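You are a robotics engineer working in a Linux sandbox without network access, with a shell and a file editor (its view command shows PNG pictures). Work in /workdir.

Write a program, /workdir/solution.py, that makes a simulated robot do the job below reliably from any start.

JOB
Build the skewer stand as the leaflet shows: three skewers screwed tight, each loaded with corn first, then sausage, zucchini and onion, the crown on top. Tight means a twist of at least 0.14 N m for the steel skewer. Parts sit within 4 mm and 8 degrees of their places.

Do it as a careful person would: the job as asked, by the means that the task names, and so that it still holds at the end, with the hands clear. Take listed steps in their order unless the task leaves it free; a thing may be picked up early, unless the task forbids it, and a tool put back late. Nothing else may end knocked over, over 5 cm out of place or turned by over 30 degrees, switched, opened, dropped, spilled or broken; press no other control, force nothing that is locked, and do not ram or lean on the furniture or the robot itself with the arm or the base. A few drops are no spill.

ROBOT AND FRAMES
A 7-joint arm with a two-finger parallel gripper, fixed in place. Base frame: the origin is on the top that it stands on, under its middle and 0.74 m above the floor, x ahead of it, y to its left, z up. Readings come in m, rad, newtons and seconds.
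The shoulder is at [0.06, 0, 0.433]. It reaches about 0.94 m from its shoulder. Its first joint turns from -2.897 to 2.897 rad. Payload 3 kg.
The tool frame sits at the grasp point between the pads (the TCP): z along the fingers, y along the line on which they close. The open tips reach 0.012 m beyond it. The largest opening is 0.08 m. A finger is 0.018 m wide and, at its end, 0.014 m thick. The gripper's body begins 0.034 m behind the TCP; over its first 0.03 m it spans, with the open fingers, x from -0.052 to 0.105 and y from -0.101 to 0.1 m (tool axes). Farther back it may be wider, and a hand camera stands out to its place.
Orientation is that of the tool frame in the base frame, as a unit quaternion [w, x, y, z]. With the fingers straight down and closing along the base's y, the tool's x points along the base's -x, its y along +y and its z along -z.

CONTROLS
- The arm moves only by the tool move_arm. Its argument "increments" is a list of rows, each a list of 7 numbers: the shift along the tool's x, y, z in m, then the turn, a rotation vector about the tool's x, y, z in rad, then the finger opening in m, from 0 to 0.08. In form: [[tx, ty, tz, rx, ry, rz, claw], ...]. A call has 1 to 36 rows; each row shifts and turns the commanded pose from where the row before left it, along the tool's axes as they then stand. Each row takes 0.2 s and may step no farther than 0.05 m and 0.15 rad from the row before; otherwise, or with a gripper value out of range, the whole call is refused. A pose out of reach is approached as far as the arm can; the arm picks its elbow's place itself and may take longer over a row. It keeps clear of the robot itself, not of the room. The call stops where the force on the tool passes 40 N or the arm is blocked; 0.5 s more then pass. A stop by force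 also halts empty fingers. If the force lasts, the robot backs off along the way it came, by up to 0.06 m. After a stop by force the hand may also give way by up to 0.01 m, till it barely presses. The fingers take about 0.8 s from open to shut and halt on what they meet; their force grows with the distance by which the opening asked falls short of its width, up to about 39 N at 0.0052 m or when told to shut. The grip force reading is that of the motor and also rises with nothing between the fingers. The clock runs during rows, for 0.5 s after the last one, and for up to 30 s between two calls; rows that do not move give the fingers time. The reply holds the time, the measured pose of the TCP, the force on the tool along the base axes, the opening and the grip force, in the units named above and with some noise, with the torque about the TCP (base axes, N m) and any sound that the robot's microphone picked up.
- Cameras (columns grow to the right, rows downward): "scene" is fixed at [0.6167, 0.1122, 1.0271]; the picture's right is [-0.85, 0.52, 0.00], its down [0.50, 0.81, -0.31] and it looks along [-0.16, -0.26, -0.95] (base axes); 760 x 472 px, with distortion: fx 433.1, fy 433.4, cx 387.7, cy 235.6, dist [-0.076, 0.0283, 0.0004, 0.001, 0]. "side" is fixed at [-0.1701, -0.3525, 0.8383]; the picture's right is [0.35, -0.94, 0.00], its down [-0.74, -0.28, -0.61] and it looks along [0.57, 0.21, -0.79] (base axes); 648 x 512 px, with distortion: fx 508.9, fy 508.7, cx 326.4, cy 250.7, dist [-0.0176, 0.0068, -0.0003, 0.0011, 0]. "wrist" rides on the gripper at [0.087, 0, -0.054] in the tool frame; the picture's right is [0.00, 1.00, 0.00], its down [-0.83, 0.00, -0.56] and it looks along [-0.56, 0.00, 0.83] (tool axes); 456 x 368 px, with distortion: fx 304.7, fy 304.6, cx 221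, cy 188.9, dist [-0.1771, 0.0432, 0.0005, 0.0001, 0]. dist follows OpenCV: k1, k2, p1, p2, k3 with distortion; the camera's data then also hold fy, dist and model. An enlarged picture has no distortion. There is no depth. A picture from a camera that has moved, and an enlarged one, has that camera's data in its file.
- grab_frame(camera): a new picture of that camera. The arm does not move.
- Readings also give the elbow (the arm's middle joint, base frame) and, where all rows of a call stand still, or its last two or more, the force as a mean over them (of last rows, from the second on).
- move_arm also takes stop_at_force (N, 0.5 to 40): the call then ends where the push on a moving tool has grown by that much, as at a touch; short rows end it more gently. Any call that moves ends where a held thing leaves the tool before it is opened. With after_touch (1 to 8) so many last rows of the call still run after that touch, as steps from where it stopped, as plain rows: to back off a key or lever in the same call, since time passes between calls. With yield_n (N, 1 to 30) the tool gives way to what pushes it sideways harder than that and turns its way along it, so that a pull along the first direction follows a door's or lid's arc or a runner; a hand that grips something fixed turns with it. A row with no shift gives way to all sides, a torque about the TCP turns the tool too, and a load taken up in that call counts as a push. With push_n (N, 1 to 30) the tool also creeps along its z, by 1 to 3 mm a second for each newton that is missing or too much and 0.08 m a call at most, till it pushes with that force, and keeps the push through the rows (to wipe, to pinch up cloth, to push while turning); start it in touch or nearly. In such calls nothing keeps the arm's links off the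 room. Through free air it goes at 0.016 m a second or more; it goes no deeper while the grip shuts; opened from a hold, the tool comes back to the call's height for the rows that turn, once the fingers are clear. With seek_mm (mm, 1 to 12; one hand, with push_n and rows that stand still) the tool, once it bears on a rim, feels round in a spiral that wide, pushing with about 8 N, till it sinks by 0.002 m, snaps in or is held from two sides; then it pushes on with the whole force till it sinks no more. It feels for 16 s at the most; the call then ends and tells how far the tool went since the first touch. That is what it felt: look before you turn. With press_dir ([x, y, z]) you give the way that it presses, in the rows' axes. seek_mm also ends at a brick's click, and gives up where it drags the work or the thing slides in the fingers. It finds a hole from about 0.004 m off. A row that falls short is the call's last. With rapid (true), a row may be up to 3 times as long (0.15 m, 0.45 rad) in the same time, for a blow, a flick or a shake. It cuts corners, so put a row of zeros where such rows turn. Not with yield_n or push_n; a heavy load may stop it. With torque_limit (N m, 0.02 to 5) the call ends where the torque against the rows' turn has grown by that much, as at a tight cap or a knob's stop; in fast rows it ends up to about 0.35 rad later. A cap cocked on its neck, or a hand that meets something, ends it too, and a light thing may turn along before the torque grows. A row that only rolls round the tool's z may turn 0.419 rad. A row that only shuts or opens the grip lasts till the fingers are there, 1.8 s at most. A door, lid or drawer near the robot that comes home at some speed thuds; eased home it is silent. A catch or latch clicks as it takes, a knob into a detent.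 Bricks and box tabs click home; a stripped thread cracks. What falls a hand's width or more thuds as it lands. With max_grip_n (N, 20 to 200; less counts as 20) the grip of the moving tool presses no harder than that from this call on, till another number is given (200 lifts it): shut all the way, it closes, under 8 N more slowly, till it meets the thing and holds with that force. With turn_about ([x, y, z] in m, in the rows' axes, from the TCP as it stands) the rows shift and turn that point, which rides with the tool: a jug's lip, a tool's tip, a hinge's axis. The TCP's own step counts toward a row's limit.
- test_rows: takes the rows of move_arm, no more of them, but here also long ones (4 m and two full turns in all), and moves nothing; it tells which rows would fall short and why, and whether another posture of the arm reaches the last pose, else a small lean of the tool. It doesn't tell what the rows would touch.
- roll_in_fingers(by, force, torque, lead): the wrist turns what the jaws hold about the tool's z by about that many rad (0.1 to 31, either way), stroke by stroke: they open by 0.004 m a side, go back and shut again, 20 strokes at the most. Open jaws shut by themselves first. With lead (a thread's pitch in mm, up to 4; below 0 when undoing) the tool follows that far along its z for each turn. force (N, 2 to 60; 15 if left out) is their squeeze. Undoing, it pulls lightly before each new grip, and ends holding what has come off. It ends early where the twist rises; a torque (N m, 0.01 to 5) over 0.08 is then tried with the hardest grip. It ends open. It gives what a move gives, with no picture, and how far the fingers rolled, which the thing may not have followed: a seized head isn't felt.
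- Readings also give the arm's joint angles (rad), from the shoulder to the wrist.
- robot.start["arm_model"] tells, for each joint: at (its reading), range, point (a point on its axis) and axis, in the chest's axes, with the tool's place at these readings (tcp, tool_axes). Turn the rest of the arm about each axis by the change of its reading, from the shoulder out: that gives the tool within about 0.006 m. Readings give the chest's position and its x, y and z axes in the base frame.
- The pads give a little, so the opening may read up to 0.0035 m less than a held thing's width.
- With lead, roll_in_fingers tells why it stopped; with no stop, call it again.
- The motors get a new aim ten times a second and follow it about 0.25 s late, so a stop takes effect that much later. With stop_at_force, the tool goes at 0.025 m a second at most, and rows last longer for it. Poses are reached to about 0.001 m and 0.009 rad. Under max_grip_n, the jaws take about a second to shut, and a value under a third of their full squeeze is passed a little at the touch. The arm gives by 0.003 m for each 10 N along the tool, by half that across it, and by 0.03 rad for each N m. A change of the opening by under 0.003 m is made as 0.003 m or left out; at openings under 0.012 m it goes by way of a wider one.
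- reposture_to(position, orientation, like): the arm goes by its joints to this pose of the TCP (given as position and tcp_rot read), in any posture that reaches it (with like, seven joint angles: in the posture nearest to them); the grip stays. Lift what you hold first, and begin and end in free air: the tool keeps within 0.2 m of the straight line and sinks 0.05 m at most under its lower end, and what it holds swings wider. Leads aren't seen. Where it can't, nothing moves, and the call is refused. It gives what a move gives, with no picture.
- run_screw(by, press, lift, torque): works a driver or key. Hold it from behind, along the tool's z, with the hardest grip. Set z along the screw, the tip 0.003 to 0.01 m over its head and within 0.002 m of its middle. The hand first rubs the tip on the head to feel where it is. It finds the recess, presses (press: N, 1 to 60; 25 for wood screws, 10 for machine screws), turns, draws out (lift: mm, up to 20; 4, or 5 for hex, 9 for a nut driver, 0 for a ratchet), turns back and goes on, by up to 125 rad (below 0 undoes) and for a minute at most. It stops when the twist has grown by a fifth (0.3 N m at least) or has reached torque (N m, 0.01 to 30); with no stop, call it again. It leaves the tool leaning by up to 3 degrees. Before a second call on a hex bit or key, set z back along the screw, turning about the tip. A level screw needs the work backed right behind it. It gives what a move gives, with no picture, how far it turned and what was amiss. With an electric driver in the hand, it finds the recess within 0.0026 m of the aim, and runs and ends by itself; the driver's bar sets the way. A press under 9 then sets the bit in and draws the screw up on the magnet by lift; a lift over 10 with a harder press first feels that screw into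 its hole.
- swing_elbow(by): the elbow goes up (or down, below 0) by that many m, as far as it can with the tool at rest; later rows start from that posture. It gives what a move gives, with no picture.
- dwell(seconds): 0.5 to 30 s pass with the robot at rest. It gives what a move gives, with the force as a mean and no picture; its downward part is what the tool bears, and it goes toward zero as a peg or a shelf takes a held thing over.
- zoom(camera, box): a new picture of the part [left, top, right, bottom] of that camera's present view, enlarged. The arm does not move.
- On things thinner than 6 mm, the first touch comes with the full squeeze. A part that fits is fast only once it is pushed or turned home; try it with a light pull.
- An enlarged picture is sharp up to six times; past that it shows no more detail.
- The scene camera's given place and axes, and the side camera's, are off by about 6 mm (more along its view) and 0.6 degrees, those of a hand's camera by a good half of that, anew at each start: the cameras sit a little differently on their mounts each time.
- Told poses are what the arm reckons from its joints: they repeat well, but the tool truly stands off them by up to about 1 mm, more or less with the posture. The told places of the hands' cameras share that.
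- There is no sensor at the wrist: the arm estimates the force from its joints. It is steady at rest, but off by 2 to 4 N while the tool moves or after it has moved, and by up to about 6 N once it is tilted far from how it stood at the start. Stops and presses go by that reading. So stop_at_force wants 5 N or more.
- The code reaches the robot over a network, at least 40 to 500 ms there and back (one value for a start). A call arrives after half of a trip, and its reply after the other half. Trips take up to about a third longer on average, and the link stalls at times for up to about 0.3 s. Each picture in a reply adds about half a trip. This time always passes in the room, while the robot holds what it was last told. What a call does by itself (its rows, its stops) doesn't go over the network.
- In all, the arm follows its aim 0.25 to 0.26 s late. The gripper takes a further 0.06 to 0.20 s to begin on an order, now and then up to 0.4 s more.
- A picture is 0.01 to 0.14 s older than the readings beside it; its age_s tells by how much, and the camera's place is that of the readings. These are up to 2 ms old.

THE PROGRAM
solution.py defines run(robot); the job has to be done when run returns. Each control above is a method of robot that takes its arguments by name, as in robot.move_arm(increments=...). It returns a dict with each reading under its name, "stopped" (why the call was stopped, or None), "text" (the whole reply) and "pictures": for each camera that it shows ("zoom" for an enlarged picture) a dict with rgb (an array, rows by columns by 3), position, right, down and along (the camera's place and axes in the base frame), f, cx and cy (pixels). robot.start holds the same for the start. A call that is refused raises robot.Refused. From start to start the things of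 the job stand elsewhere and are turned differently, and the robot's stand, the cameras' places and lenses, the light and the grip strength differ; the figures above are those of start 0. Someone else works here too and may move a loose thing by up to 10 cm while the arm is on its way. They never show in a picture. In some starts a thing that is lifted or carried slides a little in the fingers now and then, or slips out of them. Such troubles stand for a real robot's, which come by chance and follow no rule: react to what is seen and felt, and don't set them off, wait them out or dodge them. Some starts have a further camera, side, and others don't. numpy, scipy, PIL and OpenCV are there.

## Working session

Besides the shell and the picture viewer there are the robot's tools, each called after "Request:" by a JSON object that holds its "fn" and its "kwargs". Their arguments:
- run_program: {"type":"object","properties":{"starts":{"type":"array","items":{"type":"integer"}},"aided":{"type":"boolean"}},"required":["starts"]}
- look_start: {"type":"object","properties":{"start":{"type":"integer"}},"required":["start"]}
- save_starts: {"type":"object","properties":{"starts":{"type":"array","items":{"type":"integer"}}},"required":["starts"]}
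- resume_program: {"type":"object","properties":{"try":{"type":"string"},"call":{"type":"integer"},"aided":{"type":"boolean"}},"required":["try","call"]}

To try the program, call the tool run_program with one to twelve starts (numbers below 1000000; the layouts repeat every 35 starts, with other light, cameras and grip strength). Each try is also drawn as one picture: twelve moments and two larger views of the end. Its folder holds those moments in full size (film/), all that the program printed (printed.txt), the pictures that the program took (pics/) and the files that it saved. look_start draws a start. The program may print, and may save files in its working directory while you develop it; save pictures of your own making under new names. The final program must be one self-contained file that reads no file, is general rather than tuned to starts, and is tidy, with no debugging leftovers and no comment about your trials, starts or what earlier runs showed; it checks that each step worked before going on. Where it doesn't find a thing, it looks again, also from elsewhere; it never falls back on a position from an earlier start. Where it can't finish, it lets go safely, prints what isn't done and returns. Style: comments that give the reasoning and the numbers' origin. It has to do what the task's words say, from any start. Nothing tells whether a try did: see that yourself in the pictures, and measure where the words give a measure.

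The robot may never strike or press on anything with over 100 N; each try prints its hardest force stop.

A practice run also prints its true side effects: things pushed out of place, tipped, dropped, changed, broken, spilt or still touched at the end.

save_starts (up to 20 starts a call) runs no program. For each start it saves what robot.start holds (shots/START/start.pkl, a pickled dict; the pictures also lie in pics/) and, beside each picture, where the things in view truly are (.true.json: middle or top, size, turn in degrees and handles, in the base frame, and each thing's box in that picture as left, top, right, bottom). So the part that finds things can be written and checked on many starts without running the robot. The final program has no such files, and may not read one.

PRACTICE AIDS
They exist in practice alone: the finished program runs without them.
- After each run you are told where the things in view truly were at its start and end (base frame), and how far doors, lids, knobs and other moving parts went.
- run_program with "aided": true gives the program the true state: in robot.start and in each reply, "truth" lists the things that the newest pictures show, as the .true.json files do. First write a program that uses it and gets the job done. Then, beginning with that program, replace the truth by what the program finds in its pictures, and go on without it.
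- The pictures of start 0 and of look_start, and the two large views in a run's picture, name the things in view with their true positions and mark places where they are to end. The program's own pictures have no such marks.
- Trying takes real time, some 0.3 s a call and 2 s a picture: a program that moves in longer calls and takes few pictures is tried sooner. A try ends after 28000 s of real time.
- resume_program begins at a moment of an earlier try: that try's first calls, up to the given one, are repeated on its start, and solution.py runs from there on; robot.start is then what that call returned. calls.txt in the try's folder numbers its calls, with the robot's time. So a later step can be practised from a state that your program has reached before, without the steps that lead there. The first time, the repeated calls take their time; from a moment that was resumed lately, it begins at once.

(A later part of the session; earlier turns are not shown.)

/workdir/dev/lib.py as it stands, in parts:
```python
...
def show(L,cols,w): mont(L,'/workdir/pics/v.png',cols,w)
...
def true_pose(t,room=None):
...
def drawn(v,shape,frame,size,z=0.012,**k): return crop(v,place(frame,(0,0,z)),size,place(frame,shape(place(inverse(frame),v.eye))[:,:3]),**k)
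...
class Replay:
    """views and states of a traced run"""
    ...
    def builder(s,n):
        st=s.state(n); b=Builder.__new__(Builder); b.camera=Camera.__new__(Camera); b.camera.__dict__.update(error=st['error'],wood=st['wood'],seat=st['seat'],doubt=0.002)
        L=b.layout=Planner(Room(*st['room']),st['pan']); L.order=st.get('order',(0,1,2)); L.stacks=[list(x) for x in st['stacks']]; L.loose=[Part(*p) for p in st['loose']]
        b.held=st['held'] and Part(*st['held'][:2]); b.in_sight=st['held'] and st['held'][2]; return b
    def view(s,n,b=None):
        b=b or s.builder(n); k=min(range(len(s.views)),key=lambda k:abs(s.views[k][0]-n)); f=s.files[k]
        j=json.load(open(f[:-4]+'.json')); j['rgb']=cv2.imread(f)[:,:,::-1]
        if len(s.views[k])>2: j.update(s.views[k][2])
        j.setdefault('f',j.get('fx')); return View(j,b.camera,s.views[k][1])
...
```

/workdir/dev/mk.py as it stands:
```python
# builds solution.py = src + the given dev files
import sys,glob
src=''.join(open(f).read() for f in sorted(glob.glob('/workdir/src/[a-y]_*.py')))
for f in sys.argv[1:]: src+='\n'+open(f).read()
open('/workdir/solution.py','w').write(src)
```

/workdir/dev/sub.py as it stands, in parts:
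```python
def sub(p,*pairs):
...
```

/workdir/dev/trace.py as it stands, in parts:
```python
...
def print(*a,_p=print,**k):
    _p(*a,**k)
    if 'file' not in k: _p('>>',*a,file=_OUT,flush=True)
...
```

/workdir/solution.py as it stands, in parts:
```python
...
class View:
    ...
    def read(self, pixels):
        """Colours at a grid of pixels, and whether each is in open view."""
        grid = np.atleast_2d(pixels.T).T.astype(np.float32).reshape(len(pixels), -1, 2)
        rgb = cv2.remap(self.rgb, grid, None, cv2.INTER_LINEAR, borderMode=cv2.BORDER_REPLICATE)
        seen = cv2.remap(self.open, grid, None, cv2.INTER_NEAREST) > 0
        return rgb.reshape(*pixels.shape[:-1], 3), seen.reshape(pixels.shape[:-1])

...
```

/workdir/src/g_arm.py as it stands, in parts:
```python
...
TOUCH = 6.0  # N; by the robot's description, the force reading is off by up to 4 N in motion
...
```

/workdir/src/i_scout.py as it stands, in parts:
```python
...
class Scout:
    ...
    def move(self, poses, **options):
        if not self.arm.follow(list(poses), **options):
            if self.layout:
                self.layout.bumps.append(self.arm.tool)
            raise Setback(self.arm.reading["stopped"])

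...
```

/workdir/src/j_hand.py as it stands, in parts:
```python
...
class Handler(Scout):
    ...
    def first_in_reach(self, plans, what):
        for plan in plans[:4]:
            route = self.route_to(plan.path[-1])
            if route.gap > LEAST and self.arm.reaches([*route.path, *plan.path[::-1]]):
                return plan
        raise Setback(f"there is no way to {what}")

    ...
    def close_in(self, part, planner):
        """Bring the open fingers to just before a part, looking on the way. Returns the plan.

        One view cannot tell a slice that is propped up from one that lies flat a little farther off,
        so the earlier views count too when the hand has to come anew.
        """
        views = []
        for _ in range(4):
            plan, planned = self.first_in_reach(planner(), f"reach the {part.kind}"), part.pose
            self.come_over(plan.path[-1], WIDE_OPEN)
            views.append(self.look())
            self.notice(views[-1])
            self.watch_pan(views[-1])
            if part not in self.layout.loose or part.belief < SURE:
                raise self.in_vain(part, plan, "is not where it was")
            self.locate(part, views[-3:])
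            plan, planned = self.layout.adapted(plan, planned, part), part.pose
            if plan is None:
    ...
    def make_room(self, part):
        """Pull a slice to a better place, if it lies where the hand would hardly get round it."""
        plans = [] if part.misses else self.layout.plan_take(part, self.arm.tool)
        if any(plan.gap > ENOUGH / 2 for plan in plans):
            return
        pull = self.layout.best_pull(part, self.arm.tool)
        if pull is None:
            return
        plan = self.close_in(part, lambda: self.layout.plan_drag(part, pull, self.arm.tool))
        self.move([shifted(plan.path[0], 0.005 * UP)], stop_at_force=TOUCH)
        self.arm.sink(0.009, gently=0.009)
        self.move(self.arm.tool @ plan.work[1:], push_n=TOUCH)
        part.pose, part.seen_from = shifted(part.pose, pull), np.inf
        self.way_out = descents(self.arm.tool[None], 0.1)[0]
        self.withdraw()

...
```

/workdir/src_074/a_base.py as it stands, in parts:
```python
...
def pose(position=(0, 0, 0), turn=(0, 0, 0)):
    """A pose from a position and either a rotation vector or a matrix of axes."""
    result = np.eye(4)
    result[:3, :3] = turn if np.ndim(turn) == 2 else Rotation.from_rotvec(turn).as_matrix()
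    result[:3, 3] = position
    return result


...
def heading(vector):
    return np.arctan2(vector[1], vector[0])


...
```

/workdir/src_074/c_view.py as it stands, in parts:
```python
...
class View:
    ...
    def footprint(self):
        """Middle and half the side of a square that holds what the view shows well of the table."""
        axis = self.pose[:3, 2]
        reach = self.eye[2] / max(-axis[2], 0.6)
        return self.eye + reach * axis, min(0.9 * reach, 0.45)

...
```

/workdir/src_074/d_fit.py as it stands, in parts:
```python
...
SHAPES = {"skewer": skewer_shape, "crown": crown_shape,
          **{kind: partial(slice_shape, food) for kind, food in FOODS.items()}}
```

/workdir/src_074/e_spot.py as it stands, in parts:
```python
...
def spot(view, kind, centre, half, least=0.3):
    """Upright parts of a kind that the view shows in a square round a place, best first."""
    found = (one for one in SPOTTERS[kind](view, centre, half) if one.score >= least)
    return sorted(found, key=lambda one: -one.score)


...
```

```bash
cd /workdir; for s in 161 162 164 169 170; do echo == $s; grep -B3 -A6 "not look as" runs/074_start$s/trace.txt | cut -c1-160; done; echo == 166;  sed -n '/LOAD crown/,$p' runs/074_start166/trace.txt | cut -c1-160;  grep -B8 -A8 "cannot be appr" runs/074_start169/trace.txt | cut -c1-160
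```

```text
== 161
277/508   skewer []
277/508 LOAD corn 0
282/514   locate 2 corn False [ 0.465 -0.258  0.009] tilt 0 true-est [ 19.3 -24.3   0. ] tilt 0
>> Try 1 to put corn on skewer 1 failed: the corn does not look as it should
292/526   follow_pan [-0.2  0.2] -0.08 deg true-est [ 1.3 -1.1  0. ] tilt 0
292/526 LOAD corn 0
297/539   locate 2 corn True [ 0.483 -0.281  0.009] tilt 0 true-est [ 0.7 -0.6  0. ] tilt 0
297/539   plan gap 23 lean 0.00 r 0.51 twist 161 q3 0.03
304/551   held o 0.0435 ref-est [0.6 0.  0.2] now-ref [ 0.5 -0.1 -0.1] 0.3 deg s0.96 true-est [-0.5  0.7 -0. ] tilt 0
309/560   ! stopped in row 20: touch z 0.1607 F [-0.1, -0.3, -1.7]
== 162
396/738 LOAD zucchini 0
399/750   elbow 0.26 -> 0.16 q3 -0.37 [ 0.  -0.2  0.1]
402/752   locate 2 zucchini False [ 0.601 -0.041  0.   ] tilt 0 true-est [-64.8 -52.8   0. ] tilt 0
>> Try 1 to put zucchini on skewer 1 failed: the zucchini does not look as it should
412/764   follow_pan [ 0.1 -0.3] -0.10 deg true-est [ 0.2 -0.9  0. ] tilt 0
412/764 LOAD zucchini 0
415/770   elbow 0.23 -> 0.09 q3 -0.17 [ 1.  -0.7 -0.2]
418/772   locate 2 zucchini True [ 0.525 -0.103  0.   ] tilt 0 true-est [ 0.1 -0.4  0. ] tilt 0
418/772   plan gap 16 lean 0.30 r 0.48 twist -10 q3 -0.11
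425/781   held o 0.0414 ref-est [0.  0.1 0.2] now-ref [0.1 0.  0.1] 0.3 deg s0.88 true-est [ 0.  -0.   0.3] tilt 0
== 164
302/745 LOAD corn 1
305/752   elbow -0.24 -> -0.15 q3 0.35 [ 0.   0.  -0.1]
308/755   locate 2 corn False [ 0.545 -0.156  0.009] tilt 0 true-est [ 28.2 -64.2   0. ] tilt 0
>> Try 1 to put corn on skewer 2 failed: the corn does not look as it should
318/770   follow_pan [-0.2 -0.3] -0.07 deg true-est [ 0.7 -1.3  0. ] tilt 0
318/770 LOAD corn 1
322/784   elbow -0.46 -> -0.28 q3 0.49 [-0.1 -0.1  0. ]
325/786   locate 2 corn True [ 0.572 -0.219  0.009] tilt 0 true-est [ 0.9 -1.4  0. ] tilt 0
325/786   plan gap 25 lean 0.15 r 0.56 twist 166 q3 0.36
332/798   held o 0.0452 ref-est [0.3 0.2 0.3] now-ref [ 0.2  0.2 -0.1] 0.1 deg s0.94 true-est [ 0.3 -1.2  0.2] tilt 0
== 169
383/734   in_place True looks 1 true-est [0.2 1.1 0. ] tilt 0
383/734 LOAD sausage 1
388/740   locate 2 sausage False [ 0.42  -0.056  0.   ] tilt 0 true-est [86.5 36.2  0. ] tilt 0
>> Try 1 to put sausage on skewer 2 failed: the sausage does not look as it should
398/754   follow_pan [-0.1 -0.4] -0.04 deg true-est [0.2 1.4 0. ] tilt 0
398/754 LOAD sausage 1
403/761   locate 2 sausage True [ 0.604 -0.388  0.009] tilt 0 true-est [ 0.5  1.2 -0. ] tilt 0
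403/761   plan gap 20 lean 0.00 r 0.67 twist -70 q3 0.17
410/776   elbow -0.26 -> -0.19 q3 0.80 [-0.2 -0.1 -0.2]
411/776   held o 0.0294 ref-est [ 0.6 -0.6  0.8] now-ref [-0.1 -0.1  0.1] 0.4 deg s0.67 true-est [-0.  -0.  -0.1] tilt 1
== 170
403/792   in_place True looks 1 true-est [0.3 0.6 0. ] tilt 0
403/792 LOAD sausage 1
408/799   locate 2 sausage False [ 0.605 -0.388  0.009] tilt 0 true-est [-46.   64.2   0. ] tilt 0
>> Try 1 to put sausage on skewer 2 failed: the sausage does not look as it should
418/813   follow_pan [0.  0.2] -0.13 deg true-est [-0.3 -1.   0. ] tilt 0
418/813 LOAD sausage 1
423/821   locate 2 sausage True [ 0.559 -0.323  0.009] tilt 0 true-est [ 0.3 -0.6  0. ] tilt 0
423/821   plan gap 27 lean 0.00 r 0.59 twist 138 q3 -0.00
430/831   held o 0.031 ref-est [-0.3  0.   0.4] now-ref [-0.3 -0.1  0.2] 0.4 deg s0.77 true-est [-0.3  0.4 -0.5] tilt 1
435/840   sink off [-0.7 -0.7] -> [-0.2 -0.3] z 0.1298
== 166
610/1138 LOAD crown 2
613/1144   locate 1 crown False [ 0.218 -0.216  0.   ] tilt 0 true-est [-18.1  -5.7   0. ] tilt 0
615/1147   locate 2 crown False [ 0.218 -0.216  0.   ] tilt 0 true-est [-18.1  -5.7   0. ] tilt 0
>> Try 1 to put the crown on failed: the crown does not look as it should
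625/1161   follow_pan [-0.5  0.4] -0.33 deg true-est [-0.2 -0.3  0. ] tilt 0
625/1161 LOAD crown 2
629/1173   elbow -0.33 -> -0.09 q3 -0.72 [-0.1  0.1  0.3]
630/1173   locate 1 crown False [ 0.218 -0.216  0.   ] tilt 0 true-est [-18.1  -5.7   0. ] tilt 0
632/1176   locate 2 crown False [ 0.218 -0.216  0.   ] tilt 0 true-est [-18.1  -5.7   0. ] tilt 0
>> Try 2 to put the crown on failed: the crown does not look as it should
642/1190   follow_pan [ 0.2 -0.5] -0.00 deg true-est [-0.4  0.2  0. ] tilt 0
642/1190 LOAD crown 2
647/1206   elbow 0.63 -> 0.17 q3 -0.24 [ 0.  -0.4 -0.2]
661/1244   elbow -0.24 -> -0.15 q3 -0.34 [-0.1 -0.2  0. ]
664/1254   elbow 0.49 -> 0.29 q3 -0.42 [ 0.5  0.8 -0.3]
673/1281   elbow 0.24 -> 0.14 q3 -0.50 [0.2 0.  0.2]
684/1312   locate 1 crown False [ 0.218 -0.216  0.   ] tilt 0 true-est [-18.1  -5.7   0. ] tilt 0
686/1315   locate 2 crown False [ 0.218 -0.216  0.   ] tilt 0 true-est [-18.1  -5.7   0. ] tilt 0
>> Try 3 to put the crown on failed: the crown does not look as it should
696/1329   follow_pan [0.1 0.3] 0.13 deg true-est [-0.5 -0.2  0. ] tilt 0
696/1329 LOAD crown 2
701/1346   elbow 0.34 -> 0.22 q3 -0.33 [-0.2 -0.6 -0.3]
715/1384   elbow -0.28 -> -0.23 q3 -0.50 [-0.1  0.   0.1]
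718/1394   elbow 0.61 -> 0.32 q3 -0.46 [0.3 0.2 0.3]
727/1421   elbow 0.27 -> 0.17 q3 -0.56 [ 0.2  0.  -0.1]
732/1432   elbow -0.21 -> -0.12 q3 -0.52 [ 0.   0.1 -0.1]
740/1450   locate 2 crown True [ 0.215 -0.211  0.   ] tilt 0 true-est [-15.2  -8.6   0. ] tilt 0
744/1455   locate 3 crown True [ 0.215 -0.208  0.   ] tilt 0 true-est [-15.5 -10.5   0. ] tilt 0
747/1459   locate 3 crown True [ 0.215 -0.208  0.   ] tilt 0 true-est [-15.7 -10.5   0. ] tilt 0
749/1462   locate 3 crown True [ 0.215 -0.208  0.   ] tilt 0 true-est [-15.8 -10.4   0. ] tilt 0
749/1462   plan gap 23 lean 0.45 r 0.26 twist 113 q3 -0.59
756/1473   elbow 0.25 -> 0.16 q3 -0.56 [-0.3 -0.3  0.1]
757/1473   held o 0.023 ref-est [-0.5 -0.4 -0.4] now-ref [-0.3  0.2  0.1] 0.8 deg s0.69 true-est [ -8.5 -16.3   0.2] tilt 0
762/1480   ! stopped in row 11: touch z 0.1929 F [-3.6, 2.5, 0.2]
762/1480   sink off [-0.1 -0.5] -> [0.1 0.7] z 0.1660
764/1482   held o 0.023 ref-est [-0.5 -0.2 -0.4] now-ref [-0.1  0.   0.2] 0.3 deg s0.68 true-est [ -8.  -17.    0.7] tilt 0
766/1486   ! stopped in row 13: touch z 0.1938 F [-2.4, 3.3, 1.3]
766/1486   sink off [-0.2  0. ] -> [0.1 1.1] z 0.1669
768/1488   held o 0.023 ref-est [-0.5 -0.2 -0.4] now-ref [-0.1 -0.   0.2] 0.4 deg s0.69 true-est [ -7.9 -16.6  -0.1] tilt 0
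772/1497   sink off [ 0.2 -0.3] -> [-0.8  0.1] z 0.1325
776/1501   in_place True looks 1 true-est [-0.7 -1.   0. ] tilt 0
>> The stand is built.
777/1505 END real 1345 cpu 72
524/950   in_place True looks 1 true-est [-0.6  0.7  0. ] tilt 0
524/950 LOAD onion 1
527/959   elbow 0.30 -> 0.10 q3 -0.13 [-0.1  0.   0.1]
530/961   locate 2 onion True [ 0.524 -0.501  0.003] tilt 12 true-est [2.6 3.4 2.4] tilt 13
534/967   locate 3 onion True [ 0.524 -0.501  0.003] tilt 13 true-est [2.5 3.9 2.5] tilt 13
537/970   locate 3 onion True [ 0.524 -0.501  0.003] tilt 13 true-est [2.5 3.8 2.6] tilt 13
539/973   locate 3 onion True [ 0.524 -0.501  0.002] tilt 13 true-est [2.5 3.9 2.9] tilt 13
543/980   locate 3 onion True [ 0.525 -0.502  0.002] tilt 11 true-est [2.  3.9 2.8] tilt 13
>> Try 1 to put onion on skewer 2 failed: the onion cannot be approached
552/992   follow_pan [-0.1 -0.9] -0.10 deg true-est [0.4 1.5 0. ] tilt 0
552/992 LOAD onion 1
558/1010   elbow 0.24 -> 0.24 q3 -0.29 [0.  0.  0.1]
559/1010   locate 2 onion True [ 0.527 -0.499  0.007] tilt 14 true-est [ 0.2  1.9 -1.6] tilt 13
561/1012   locate 3 onion True [ 0.526 -0.499  0.004] tilt 13 true-est [0.9 1.7 1. ] tilt 13
561/1012   plan gap 7 lean 0.16 r 0.68 twist -72 q3 -0.24
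568/1028   elbow -0.25 -> -0.18 q3 0.65 [-0.2 -0.2  0. ]
569/1028   held o 0.0441 ref-est [ 0.4 -0.5  0.4] now-ref [ 0.  -0.   0.1] 0.0 deg s0.90 true-est [0.8 1.3 0.2] tilt 1
```

```bash
cd /workdir/dev; export OMP_NUM_THREADS=1; cat ../src/e_spot.py | sed -n 1,125p; cat > t1.py <<'E'
from lib import *
R=Replay('074_start166')
last=None
for n in sorted(R.states):
    cr=[(p[1][:2,3].round(4).tolist(),round(np.degrees(heading(p[1][:3,0]))%120),round(float(p[2]),2)) for p in R.states[n]['loose'] if p[0]=='crown']
    if cr!=last: print(n,cr)
    last=cr
for c in R.calls:
    t=[t for t in c[10] or [] if t['name']=='skewer crown']
    if t and c[0]<745 and (t[0]['centre'],t[0]['yaw'])!=last: P=true_pose(t[0]); print('true',c[0],P[:2,3].round(4),round(np.degrees(heading(P[:3,0]))%120)); last=(t[0]['centre'],t[0]['yaw'])
ims=[]
for n in (613,615,630,632,684,740):
    b=R.builder(n); v=R.view(n,b); cr=[p for p in b.layout.loose if p.kind=='crown']; p=max(cr,key=lambda p:p.belief)
    f=spot(v,'crown',*v.footprint())
    print(n,[(one.pose[:2,3].round(4),round(np.degrees(heading(one.pose[:3,0]))%120),round(one.score,2)) for one in f])
    ims.append(drawn(v,SHAPES['crown'],p.pose,0.16))
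show(ims,3,420)
E
python3 t1.py
```

```text
# ------------------------------------------------------------------------------------- spotting parts

# A view is read on a level square at the height of a part's top. There the part has its true size
# and is round, wherever it appears in the picture.
CELL = 0.0015  # a pixel, seen from 0.45
Sighting = namedtuple("Sighting", "score pose")


def ring_mean(layer, inner, outer, cell=CELL):
    """For each cell of a square, the layer's mean over a ring round it."""
    distance = apart(square((0, 0), np.ceil(outer / cell) * cell, cell, 0), (0, 0))
    kernel = ramp(distance, outer + cell / 2, outer - cell / 2)
    if inner:
        kernel *= ramp(distance, inner - cell / 2, inner + cell / 2)
    return cv2.filter2D(layer.astype(np.float32), -1, kernel / kernel.sum(), borderType=cv2.BORDER_CONSTANT)


def summits(score, points, least, spacing, cell=CELL):
    """The scores and places where a score peaks above least, best first."""
    size = 2 * int(spacing / cell) + 1
    score = score.astype(np.float32)
    tops = (score >= cv2.dilate(score, np.ones((size, size)))) & (score > least)
    return sorted(zip(score[tops], points[tops]), key=lambda top: -top[0])


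def likeness(tones, colour):
    """How well tones fit a colour: 1 within its ranges, and falling off as far as the grain spreads."""
    warm = tones.warm - tones.warm.clip(*colour.warm)
    pink = tones.pink - tones.pink.clip(*colour.pink)
    return tones.seen * np.exp(-0.5 * ((warm / 0.19) ** 2 + (pink / 0.115) ** 2))


def steel(tones):
    """Bare metal mirrors the ceiling, so it is far cooler than wood."""
    return tones.seen * ramp(tones.warm, -0.25, -0.45)


def iron(tones, scene):
    """The pan is as cool as steel, but far darker than most of a scene."""
    usual = np.percentile(scene.bright[scene.seen], 75) if scene.seen.any() else 0
    return steel(tones) * ramp(tones.bright, usual - 0.3, usual - 0.6)


def spot_slices(kind, view, centre, half):
    """Slices lying flat: a disc of the cut face's colour with a dark hole, which jar lids lack."""
    food = FOODS[kind]
    inner = 0.014 if kind == "corn" else 0.006  # corn has a pale core
    outer, height = food.radius - 0.004, food.height + BOARD_HEIGHT / 2  # on the table or on the board
    points = square(centre, half, CELL, height)
    tones = view.tones(points)
    hole = ring_mean(tones.bright, 0.006, 0.009) - ring_mean(tones.bright, 0, 0.003)
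    score = ring_mean(likeness(tones, food.cut), inner, outer) * hole.clip(0, 1)
    for _, point in summits(score, points, 0.08, 0.012):
        # Edges and print pass that test on average; a slice passes it on all of eight sides.
        middle, rim, face = (view.tones(circle(radius, 0, count, point))
                             for radius, count in ((0.002, 8), (0.0075, 32), ((inner + outer) / 2, 32)))
        depth = rim.bright.reshape(8, -1).mean(1).min() - middle.bright.mean()
        sides = np.sort(likeness(face, food.cut).reshape(8, -1).mean(1))
        value = rim.seen.all() * ramp(depth, 0.03, 0.25) * (sides.mean() + sides[1]) / 2
        yield Sighting(value, pose(point - height * UP))


def spot_skewers(view, centre, half):
    """Standing skewers: the foot's top is a small cool disc, not as pink as onion, with wood all round."""
    points = square(centre, half, CELL, FOOT_HEIGHT)
    tones = view.tones(points)
    step = ring_mean(tones.warm, 0.016, 0.021) - ring_mean(tones.warm, 0.005, 0.012)
    score = ring_mean(steel(tones), 0.005, 0.012) * ramp(step, 0.1, 0.7)
    score *= ramp(ring_mean(steel(tones), 0.017, 0.022), 0.5, 0.15)
    score *= ramp(ring_mean(tones.pink, 0.005, 0.012), 0.4, 0.25) * (ring_mean(tones.seen, 0, 0.018) > 0.9)
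    for value, point in summits(score, points, 0.2, 0.015):
        yield Sighting(value, pose(point - FOOT_HEIGHT * UP))


def spot_crown(view, centre, half):
    """A red knob with three steel arms. A sausage is less pink, an onion's skin pinker and cooler."""
    points = square(centre, half, CELL, 0.03)
    tones = view.tones(points)
    red = tones.seen * ramp(tones.pink, 0.35, 0.52) * ramp(tones.pink - tones.warm, 0.9, 0.68)
    score = ring_mean(red, 0, 0.007) - ring_mean(red, 0.016, 0.022)
    angles = np.radians(np.arange(0, 360, 3))
    spokes = level(angles)[:, None] * np.linspace(0.018, 0.036, 8)[:, None]
    for _, point in summits(score, points, 0.3, 0.015):
        around = view.tones(spokes + [*point[:2], RING_HEIGHT])
        arms = (steel(around) + 0.4 * ~around.seen).mean(1).reshape(3, -1).mean(0)
        contrast = arms - np.roll(arms, len(arms) // 2)  # against the gaps between the arms
        contrast = (contrast + np.roll(contrast, 1) + np.roll(contrast, -1)) / 3
        yield Sighting(contrast.max(), pose([*point[:2], 0], angles[contrast.argmax()] * UP))


def spot_pan(view, centre, half):
    """A large, dark, colourless disc with a handle."""
    cell = 2 * CELL
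    points = square(centre, half, cell, PAN_HEIGHT)
    tones = view.tones(points)
    dark = iron(tones, tones)
    score = ring_mean(dark, 0.068, 0.082, cell) - ring_mean(dark, 0.089, 0.103, cell)
    angles = np.radians(np.arange(0, 360, 2))
    handle = np.array(list(product(np.linspace(0.09, 0.104, 4), np.linspace(-0.018, 0.018, 9), [-0.003])))
    for value, point in summits(score, points, 0.45, 0.05, cell):
        handles = np.array([place(pose(point, angle * UP), handle) for angle in angles])
        match = iron(view.tones(handles), tones).mean(1)
        yield Sighting(value * match.max(), pose(point - PAN_HEIGHT * UP, angles[match.argmax()] * UP))


SPOTTERS = {"pan": spot_pan, "skewer": spot_skewers, "crown": spot_crown,
            **{kind: partial(spot_slices, kind) for kind in FOODS}}


def spot(view, kind, centre, half, least=0.3):
    """Upright parts of a kind that the view shows in a square round a place, best first."""
    found = (one for one in SPOTTERS[kind](view, centre, half) if one.score >= least)
    return sorted(found, key=lambda one: -one.score)


def spot_askew(view, kind, room):
    """Middles of what may be a fallen part: a patch of a slice's skin, or a foot of steel."""
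    cell, radius = 2 * CELL, FOODS[kind].radius if kind in FOODS else FOOT_RADIUS
    points = square(*view.footprint(), cell, radius)
    tones = view.tones(points)
    layer = likeness(tones, FOODS[kind].skin) if kind in FOODS else steel(tones) * (1 - iron(tones, tones))
    score = ring_mean(layer, 0, radius, cell) - 2 * ring_mean(layer, radius + 0.006, radius + 0.012, cell)
    return [point for _, point in summits(score, points, 0.2, 0.03, cell)
25 []
40 [([0.2225, -0.2099], 12, 1.0)]
42 [([0.2225, -0.2099], 12, 1.0), ([0.4783, -0.3859], 99, 0.12)]
64 [([0.2181, -0.2156], 18, 1.0), ([0.4783, -0.3859], 99, 0.12)]
274 [([0.2181, -0.2156], 18, 1.0), ([0.4845, -0.1394], 87, 0.05)]
352 [([0.2181, -0.2156], 18, 1.0)]
632 [([0.2181, -0.2156], 18, 1.0), ([-0.067, -0.2619], 72, 0.05)]
637 [([0.2181, -0.2156], 18, 1.0), ([-0.0667, -0.262], 69, 0.1)]
662 [([0.2181, -0.2156], 18, 1.0)]
740 [([0.2145, -0.2098], 13, 1.0)]
744 [([0.2147, -0.2106], 7, 1.0)]
747 [([0.215, -0.2075], 0, 1.0)]
749 [([0.2152, -0.2075], 0, 1.0)]
752 [([0.2153, -0.2076], 0, 1.0)]
757 []
true 1 [ 0.2152 -0.2089] 0
613 [(array([ 0.2195, -0.2095]), 0, np.float64(0.89))]
615 [(array([ 0.2167, -0.2077]), 3, np.float64(0.99)), (array([ 0.2167, -0.2092]), 0, np.float64(0.96)), (array([ 0.2152, -0.2107]), 3, np.float64(0.96)), (array([ 0.2152, -0.2092]), 0, np.float64(0.96)), (array([ 0.2152, -0.2077]), 0, np.float64(0.96)), (array([ 0.2152, -0.2062]), 0, np.float64(0.93)), (array([ 0.2137, -0.2077]), 0, np.float64(0.93)), (array([ 0.2137, -0.2092]), 3, np.float64(0.92)), (array([ 0.2137, -0.2107]), 0, np.float64(0.92)), (array([ 0.2122, -0.2092]), 3, np.float64(0.91)), (array([ 0.2122, -0.2077]), 0, np.float64(0.89)), (array([ 0.2137, -0.2122]), 0, np.float64(0.89)), (array([ 0.2122, -0.2107]), 0, np.float64(0.89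))]
630 [(array([-0.067 , -0.2619]), 72, np.float64(0.33))]
632 [(array([ 0.2106, -0.2057]), 3, np.float64(0.6)), (array([ 0.2331, -0.2267]), 51, np.float64(0.35))]
684 [(array([ 0.213 , -0.2106]), 0, np.float64(1.0)), (array([ 0.2145, -0.2106]), 0, np.float64(1.0)), (array([ 0.213 , -0.2091]), 0, np.float64(1.0)), (array([ 0.2145, -0.2091]), 0, np.float64(1.0)), (array([ 0.216 , -0.2091]), 0, np.float64(1.0)), (array([ 0.213 , -0.2076]), 0, np.float64(1.0)), (array([ 0.2145, -0.2076]), 0, np.float64(1.0)), (array([ 0.216 , -0.2076]), 0, np.float64(1.0)), (array([ 0.216 , -0.2106]), 0, np.float64(1.0)), (array([ 0.2145, -0.2121]), 3, np.float64(0.99)), (array([ 0.2175, -0.2091]), 0, np.float64(0.98)), (array([ 0.2175, -0.2106]), 117, np.float64(0.94))]
740 [(array([ 0.2156, -0.2015]), 0, np.float64(0.75)), (array([ 0.2066, -0.239 ]), 87, np.float64(0.44))]
```

```bash
cd /workdir; python3 - <<'E'
import sys; sys.path.insert(0,'dev')
from sub import sub
sub('src/j_hand.py','''        views = []
        for _ in range(4):
            plan, planned = self.first_in_reach(planner(), f"reach the {part.kind}"), part.pose
''','''        views, part.seen_from = [], np.inf  # the first look outweighs all that were taken in passing
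        for _ in range(4):
            plan, planned = self.first_in_reach(planner(), f"reach the {part.kind}"), part.pose
''',
'''self.move(self.arm.tool @ plan.work[1:], push_n=TOUCH)''','''self.move(self.arm.tool @ plan.work[1:], push_n=TOUCH, stop_at_force=3 * TOUCH)''')
E
sed -n '/LOAD zucchini 0/,/LOAD onion 0/p' runs/074_start166/trace.txt | cut -c1-170; sed -n '/surveyed/,/LOAD corn 1/p' runs/074_start169/trace.txt | grep -v twist | cut -c1-170
```

```text
435/854 LOAD zucchini 0
441/865   locate 2 zucchini True [ 0.568 -0.124  0.006] tilt 15 true-est [ 0.2  0.1 -0.3] tilt 13
443/868   locate 3 zucchini True [ 0.569 -0.123  0.005] tilt 13 true-est [ 0.  -0.4  0.2] tilt 13
443/868   plan gap 30 lean 0.22 r 0.52 twist 73 q3 -0.10
450/880   held o 0.0398 ref-est [-0.6 -0.5 -0.6] now-ref [-0.1  0.   0.2] 0.7 deg s0.79 true-est [ 1.1 -0.8  0.5] tilt 2
455/887   ! stopped in row 12: touch z 0.1819 F [-4.6, 3.0, -0.6]
455/887   sink off [0.5 0.1] -> [-0.2  0.3] z 0.1659
457/889   held o 0.0398 ref-est [-0.6 -0.5 -0.6] now-ref [-0.1  0.   0.2] 0.7 deg s0.90 true-est [ 0.7 -1.   0.5] tilt 1
460/894   ! stopped in row 12: touch z 0.1826 F [-2.2, 2.7, 1.2]
460/894   sink off [-0.2  0.2] -> [-0.2 -0.2] z 0.1666
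462/895   held o 0.0398 ref-est [-0.6 -0.5 -0.6] now-ref [-0.1 -0.   0.2] 0.7 deg s0.83 true-est [ 1.1 -1.   0.2] tilt 2
467/902   ! stopped in row 9: touch z 0.1838 F [-5.1, 1.6, 2.7]
467/902   sink off [-0.3 -0.1] -> [-0.4  0.2] z 0.1678
469/903   held o 0.0398 ref-est [-0.6 -0.5 -0.6] now-ref [-0.1  0.   0.2] 0.7 deg s0.85 true-est [ 0.8 -1.4  1. ] tilt 2
471/908   ! stopped in row 14: touch z 0.1818 F [-2.7, 1.6, 0.1]
471/908   sink off [ 0.3 -0.1] -> [-0.2  0.1] z 0.1658
473/910   held o 0.0398 ref-est [-0.6 -0.5 -0.6] now-ref [-0.  -0.   0.1] 0.6 deg s0.88 true-est [ 1.1 -1.   0.5] tilt 1
478/917   ! stopped in row 10: touch z 0.1832 F [-0.9, 1.0, 0.4]
478/917   sink off [-0.5 -0.4] -> [-0.2  0.7] z 0.1672
480/918   held o 0.0398 ref-est [-0.6 -0.5 -0.6] now-ref [-0.1  0.   0.2] 0.7 deg s0.90 true-est [ 1.3 -0.4  0.3] tilt 2
485/925   ! stopped in row 9: touch z 0.1837 F [-3.6, 2.0, 2.4]
485/925   sink off [0.5 0. ] -> [-0.3  0. ] z 0.1677
487/926   held o 0.0398 ref-est [-0.6 -0.5 -0.6] now-ref [-0.1 -0.   0.2] 0.7 deg s0.83 true-est [ 0.2 -0.7  0.4] tilt 2
492/934   ! stopped in row 11: touch z 0.1836 F [-1.3, 2.6, 1.2]
492/934   sink off [-0.8 -0.5] -> [-0.3 -0.2] z 0.1676
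494/935   held o 0.0398 ref-est [-0.6 -0.5 -0.6] now-ref [-0.1  0.   0.2] 0.7 deg s0.92 true-est [ 0.7 -1.5 -0.1] tilt 1
499/945   sink off [ 0.2 -0.3] -> [0.1 0.3] z 0.1301
503/949   in_place True looks 1 true-est [-1.1  0.4  0. ] tilt 0
503/949 LOAD zucchini 1
508/957   locate 2 zucchini True [0.6   0.006 0.   ] tilt 0 true-est [0.  0.2 0. ] tilt 0
508/957   plan gap 30 lean 0.00 r 0.54 twist -31 q3 0.01
515/969   held o 0.0413 ref-est [-0.1 -0.4 -0.1] now-ref [ 0.1 -0.  -0. ] 0.3 deg s0.82 true-est [ 0.7 -0.4  0.2] tilt 0
520/979   sink off [-0.6 -0.1] -> [-0.1  0.2] z 0.1306
524/983   in_place True looks 1 true-est [ 0.1 -0.1  0. ] tilt 0
524/983 LOAD zucchini 2
>> pull zucchini [0.031  0.0845 0.    ]
529/1006   locate 2 zucchini True [ 0.658 -0.551  0.   ] tilt 0 true-est [ 0.3 -0.8  0. ] tilt 0
529/1006   plan gap 22 lean 0.36 r 0.81 twist 199 q3 0.14
531/1011   ! stopped in row 8: touch z 0.0271 F [-1.0, 3.5, 3.5]
531/1011   sink off [-0.6 -0.1] -> [ 300.3 -202.6] z 0.0129
538/1022   locate 2 zucchini True [ 0.691 -0.473  0.   ] tilt 0 true-est [-0.2  0.2  0. ] tilt 0
538/1022   plan gap 11 lean 0.45 r 0.79 twist 127 q3 -0.16
545/1033   held o 0.0412 ref-est [-0.1 -0.4 -0.1] now-ref [ 0.1 -0.1  0.1] 0.2 deg s0.71 true-est [-0.1 -0.1  0.2] tilt 0
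545/1033   pan moved [0.7 0.4] -0.15 deg
547/1040   sink off [-0.2  0.1] -> [-0.5  0.4] z 0.1276
551/1044   in_place True looks 1 true-est [-0.2  0.1  0. ] tilt 0
551/1044 LOAD onion 0
61/106 surveyed; seat [ 1.2 -2.   7. ] pan [ 0.2779 -0.3166] true-est [ 0.1 -0.1  0. ] tilt 0 {'skewer': [1.0, 1.0, 0.8], 'corn': [1.0, 1.0, 1.0], 'sausage': [1.0, 1.0, 1
61/106 SCREW_ON 0
66/115   locate 2 skewer True [ 0.115 -0.388  0.   ] tilt 0 true-est [0.5 1.5 0. ] tilt 0
74/131   held o 0.0056 ref-est [ 1.6 -0.1  0. ] now-ref [-0.  -0.3  0. ] 0.0 deg s0.94 true-est [ 0.3 -0.3 -0.3] tilt 0
79/137   ! stopped in row 8: touch z 0.1606 F [-0.3, -2.3, -1.0]
79/137   sink off [-0.4 -0.7] -> [ 0.2 -1. ] z 0.0252
81/138   held o 0.0056 ref-est [ 1.6 -0.1  0. ] now-ref [-0.6 -0.3 -0. ] 0.0 deg s0.92 true-est [ 0.1  0.4 -0.8] tilt 0
83/142   ! stopped in row 10: touch z 0.1607 F [2.1, -2.4, -0.2]
83/142   sink off [-0.2  0.1] -> [-0.4 -0.4] z 0.0253
85/143   held o 0.0056 ref-est [ 1.6 -0.1  0. ] now-ref [-0.8 -0.3 -0. ] 0.0 deg s1.00 true-est [ 0.3  0.4 -0.2] tilt 0
88/149   ! stopped in row 15: touch z 0.1529 F [0.1, -0.8, 2.0]
88/149   sink off [0.1 0.2] -> [-0.3  0.5] z 0.0175
94/190   skewer [(0.092, 90.0, 0)]
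94/190 TIGHTEN 0
102/200   follow_pan [-0.4 -0.5] -0.37 deg true-est [0.8 0.3 0. ] tilt 0
138/262   follow_pan [0.3 0.2] 0.03 deg true-est [0.5 1.1 0. ] tilt 0
138/262   skewer [(0.092, 66.0, 0)]
138/262 SCREW_ON 1
143/268   locate 2 skewer True [ 0.1   -0.451  0.   ] tilt 0 true-est [1.5 0.7 0. ] tilt 0
150/282   elbow 0.24 -> 0.14 q3 -0.44 [-0.4  0.2  0.1]
151/282   held o 0.0056 ref-est [ 0.5 -0.4  0. ] now-ref [-0.7 -0.  -0. ] 0.0 deg s0.96 true-est [ 0.4  0.8 -0.3] tilt 0
151/282   pan moved [-0.9 -0.2] 0.02 deg
156/290   ! stopped in row 13: touch z 0.1534 F [0.7, -2.7, -0.4]
156/290   sink off [0.1 0.5] -> [0.2 0.8] z 0.0170
162/331   skewer [(0.092, -27.0, 0)]
162/331 TIGHTEN 1
170/341   follow_pan [0.7 0.2] -0.19 deg true-est [0.6 0.1 0. ] tilt 0
173/348   elbow 0.28 -> 0.20 q3 -0.51 [-0.8  0.4 -0.6]
207/407   follow_pan [ 1.9 -0.5] 0.92 deg true-est [-0.1  1.7  0. ] tilt 0
207/407   skewer [(0.092, -51.0, 0)]
207/407 SCREW_ON 2
212/414   locate 2 skewer True [-0.022 -0.346  0.   ] tilt 0 true-est [262.8  48.4  14. ] tilt 0
219/427   held o 0.0056 ref-est [ 1.2 -0.8  0.2] now-ref [0.2 0.5 0. ] 0.0 deg s0.90 true-est [-30.2 -65.7 -18.4] tilt 0
219/427   pan moved [0.3 0.7] -0.08 deg
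224/433   ! stopped in row 6: touch z 0.1618 F [2.8, -1.8, 1.0]
224/433   sink off [0.2 0.1] -> [ 0.3 -0.8] z 0.0250
226/434   held o 0.0056 ref-est [ 1.2 -0.8  0.2] now-ref [0.2 0.4 0. ] 0.0 deg s0.94 true-est [-29.7 -65.3 -18.8] tilt 0
231/440   ! stopped in row 7: touch z 0.1615 F [1.2, 0.4, 0.2]
231/440   sink off [ 0.1 -0.2] -> [-0.4 -0.5] z 0.0247
233/441   held o 0.0056 ref-est [ 1.2 -0.8  0.2] now-ref [0.1 0.4 0. ] 0.0 deg s0.83 true-est [-29.9 -64.6 -19.1] tilt 0
238/449   ! stopped in row 16: touch z 0.1537 F [-0.4, -1.4, 1.0]
238/449   sink off [-0.2  0. ] -> [0.1 0.3] z 0.0169
251/525   skewer []
251/525 TIGHTEN 2
259/536   follow_pan [-0.3 -0.1] -0.14 deg true-est [0.8 0.8 0. ] tilt 0
295/598   follow_pan [ 0.5 -0.1] 0.15 deg true-est [0.3 1.  0. ] tilt 0
295/598   skewer []
295/598 LOAD corn 0
300/605   locate 2 corn True [ 0.446 -0.209  0.009] tilt 0 true-est [1.6 1.  0. ] tilt 0
307/615   held o 0.0458 ref-est [ 0.1 -0.6  0.5] now-ref [ 0.2 -0.1 -0. ] 0.1 deg s0.97 true-est [ 1.  -0.  -0.3] tilt 0
309/619   ! stopped in row 11: touch z 0.1849 F [-0.4, -1.0, 1.8]
309/619   sink off [-0.2  0.1] -> [0.2 0.2] z 0.1674
311/620   held o 0.0458 ref-est [ 0.1 -0.6  0.5] now-ref [ 0.3 -0.1 -0.1] 0.2 deg s0.88 true-est [ 1.  -0.4 -0. ] tilt 1
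316/630   sink off [ 0.5 -1.1] -> [ 0.2 -0.6] z 0.1280
320/633   in_place True looks 1 true-est [-0.7  1.5  0. ] tilt 0
320/633 LOAD corn 1
```

```bash
cd /workdir; awk 'length>110' src/*.py; python3 dev/mk.py dev/trace.py; python3 -c "import ast;ast.parse(open('solution.py').read())"
```

```text
(no output)
```

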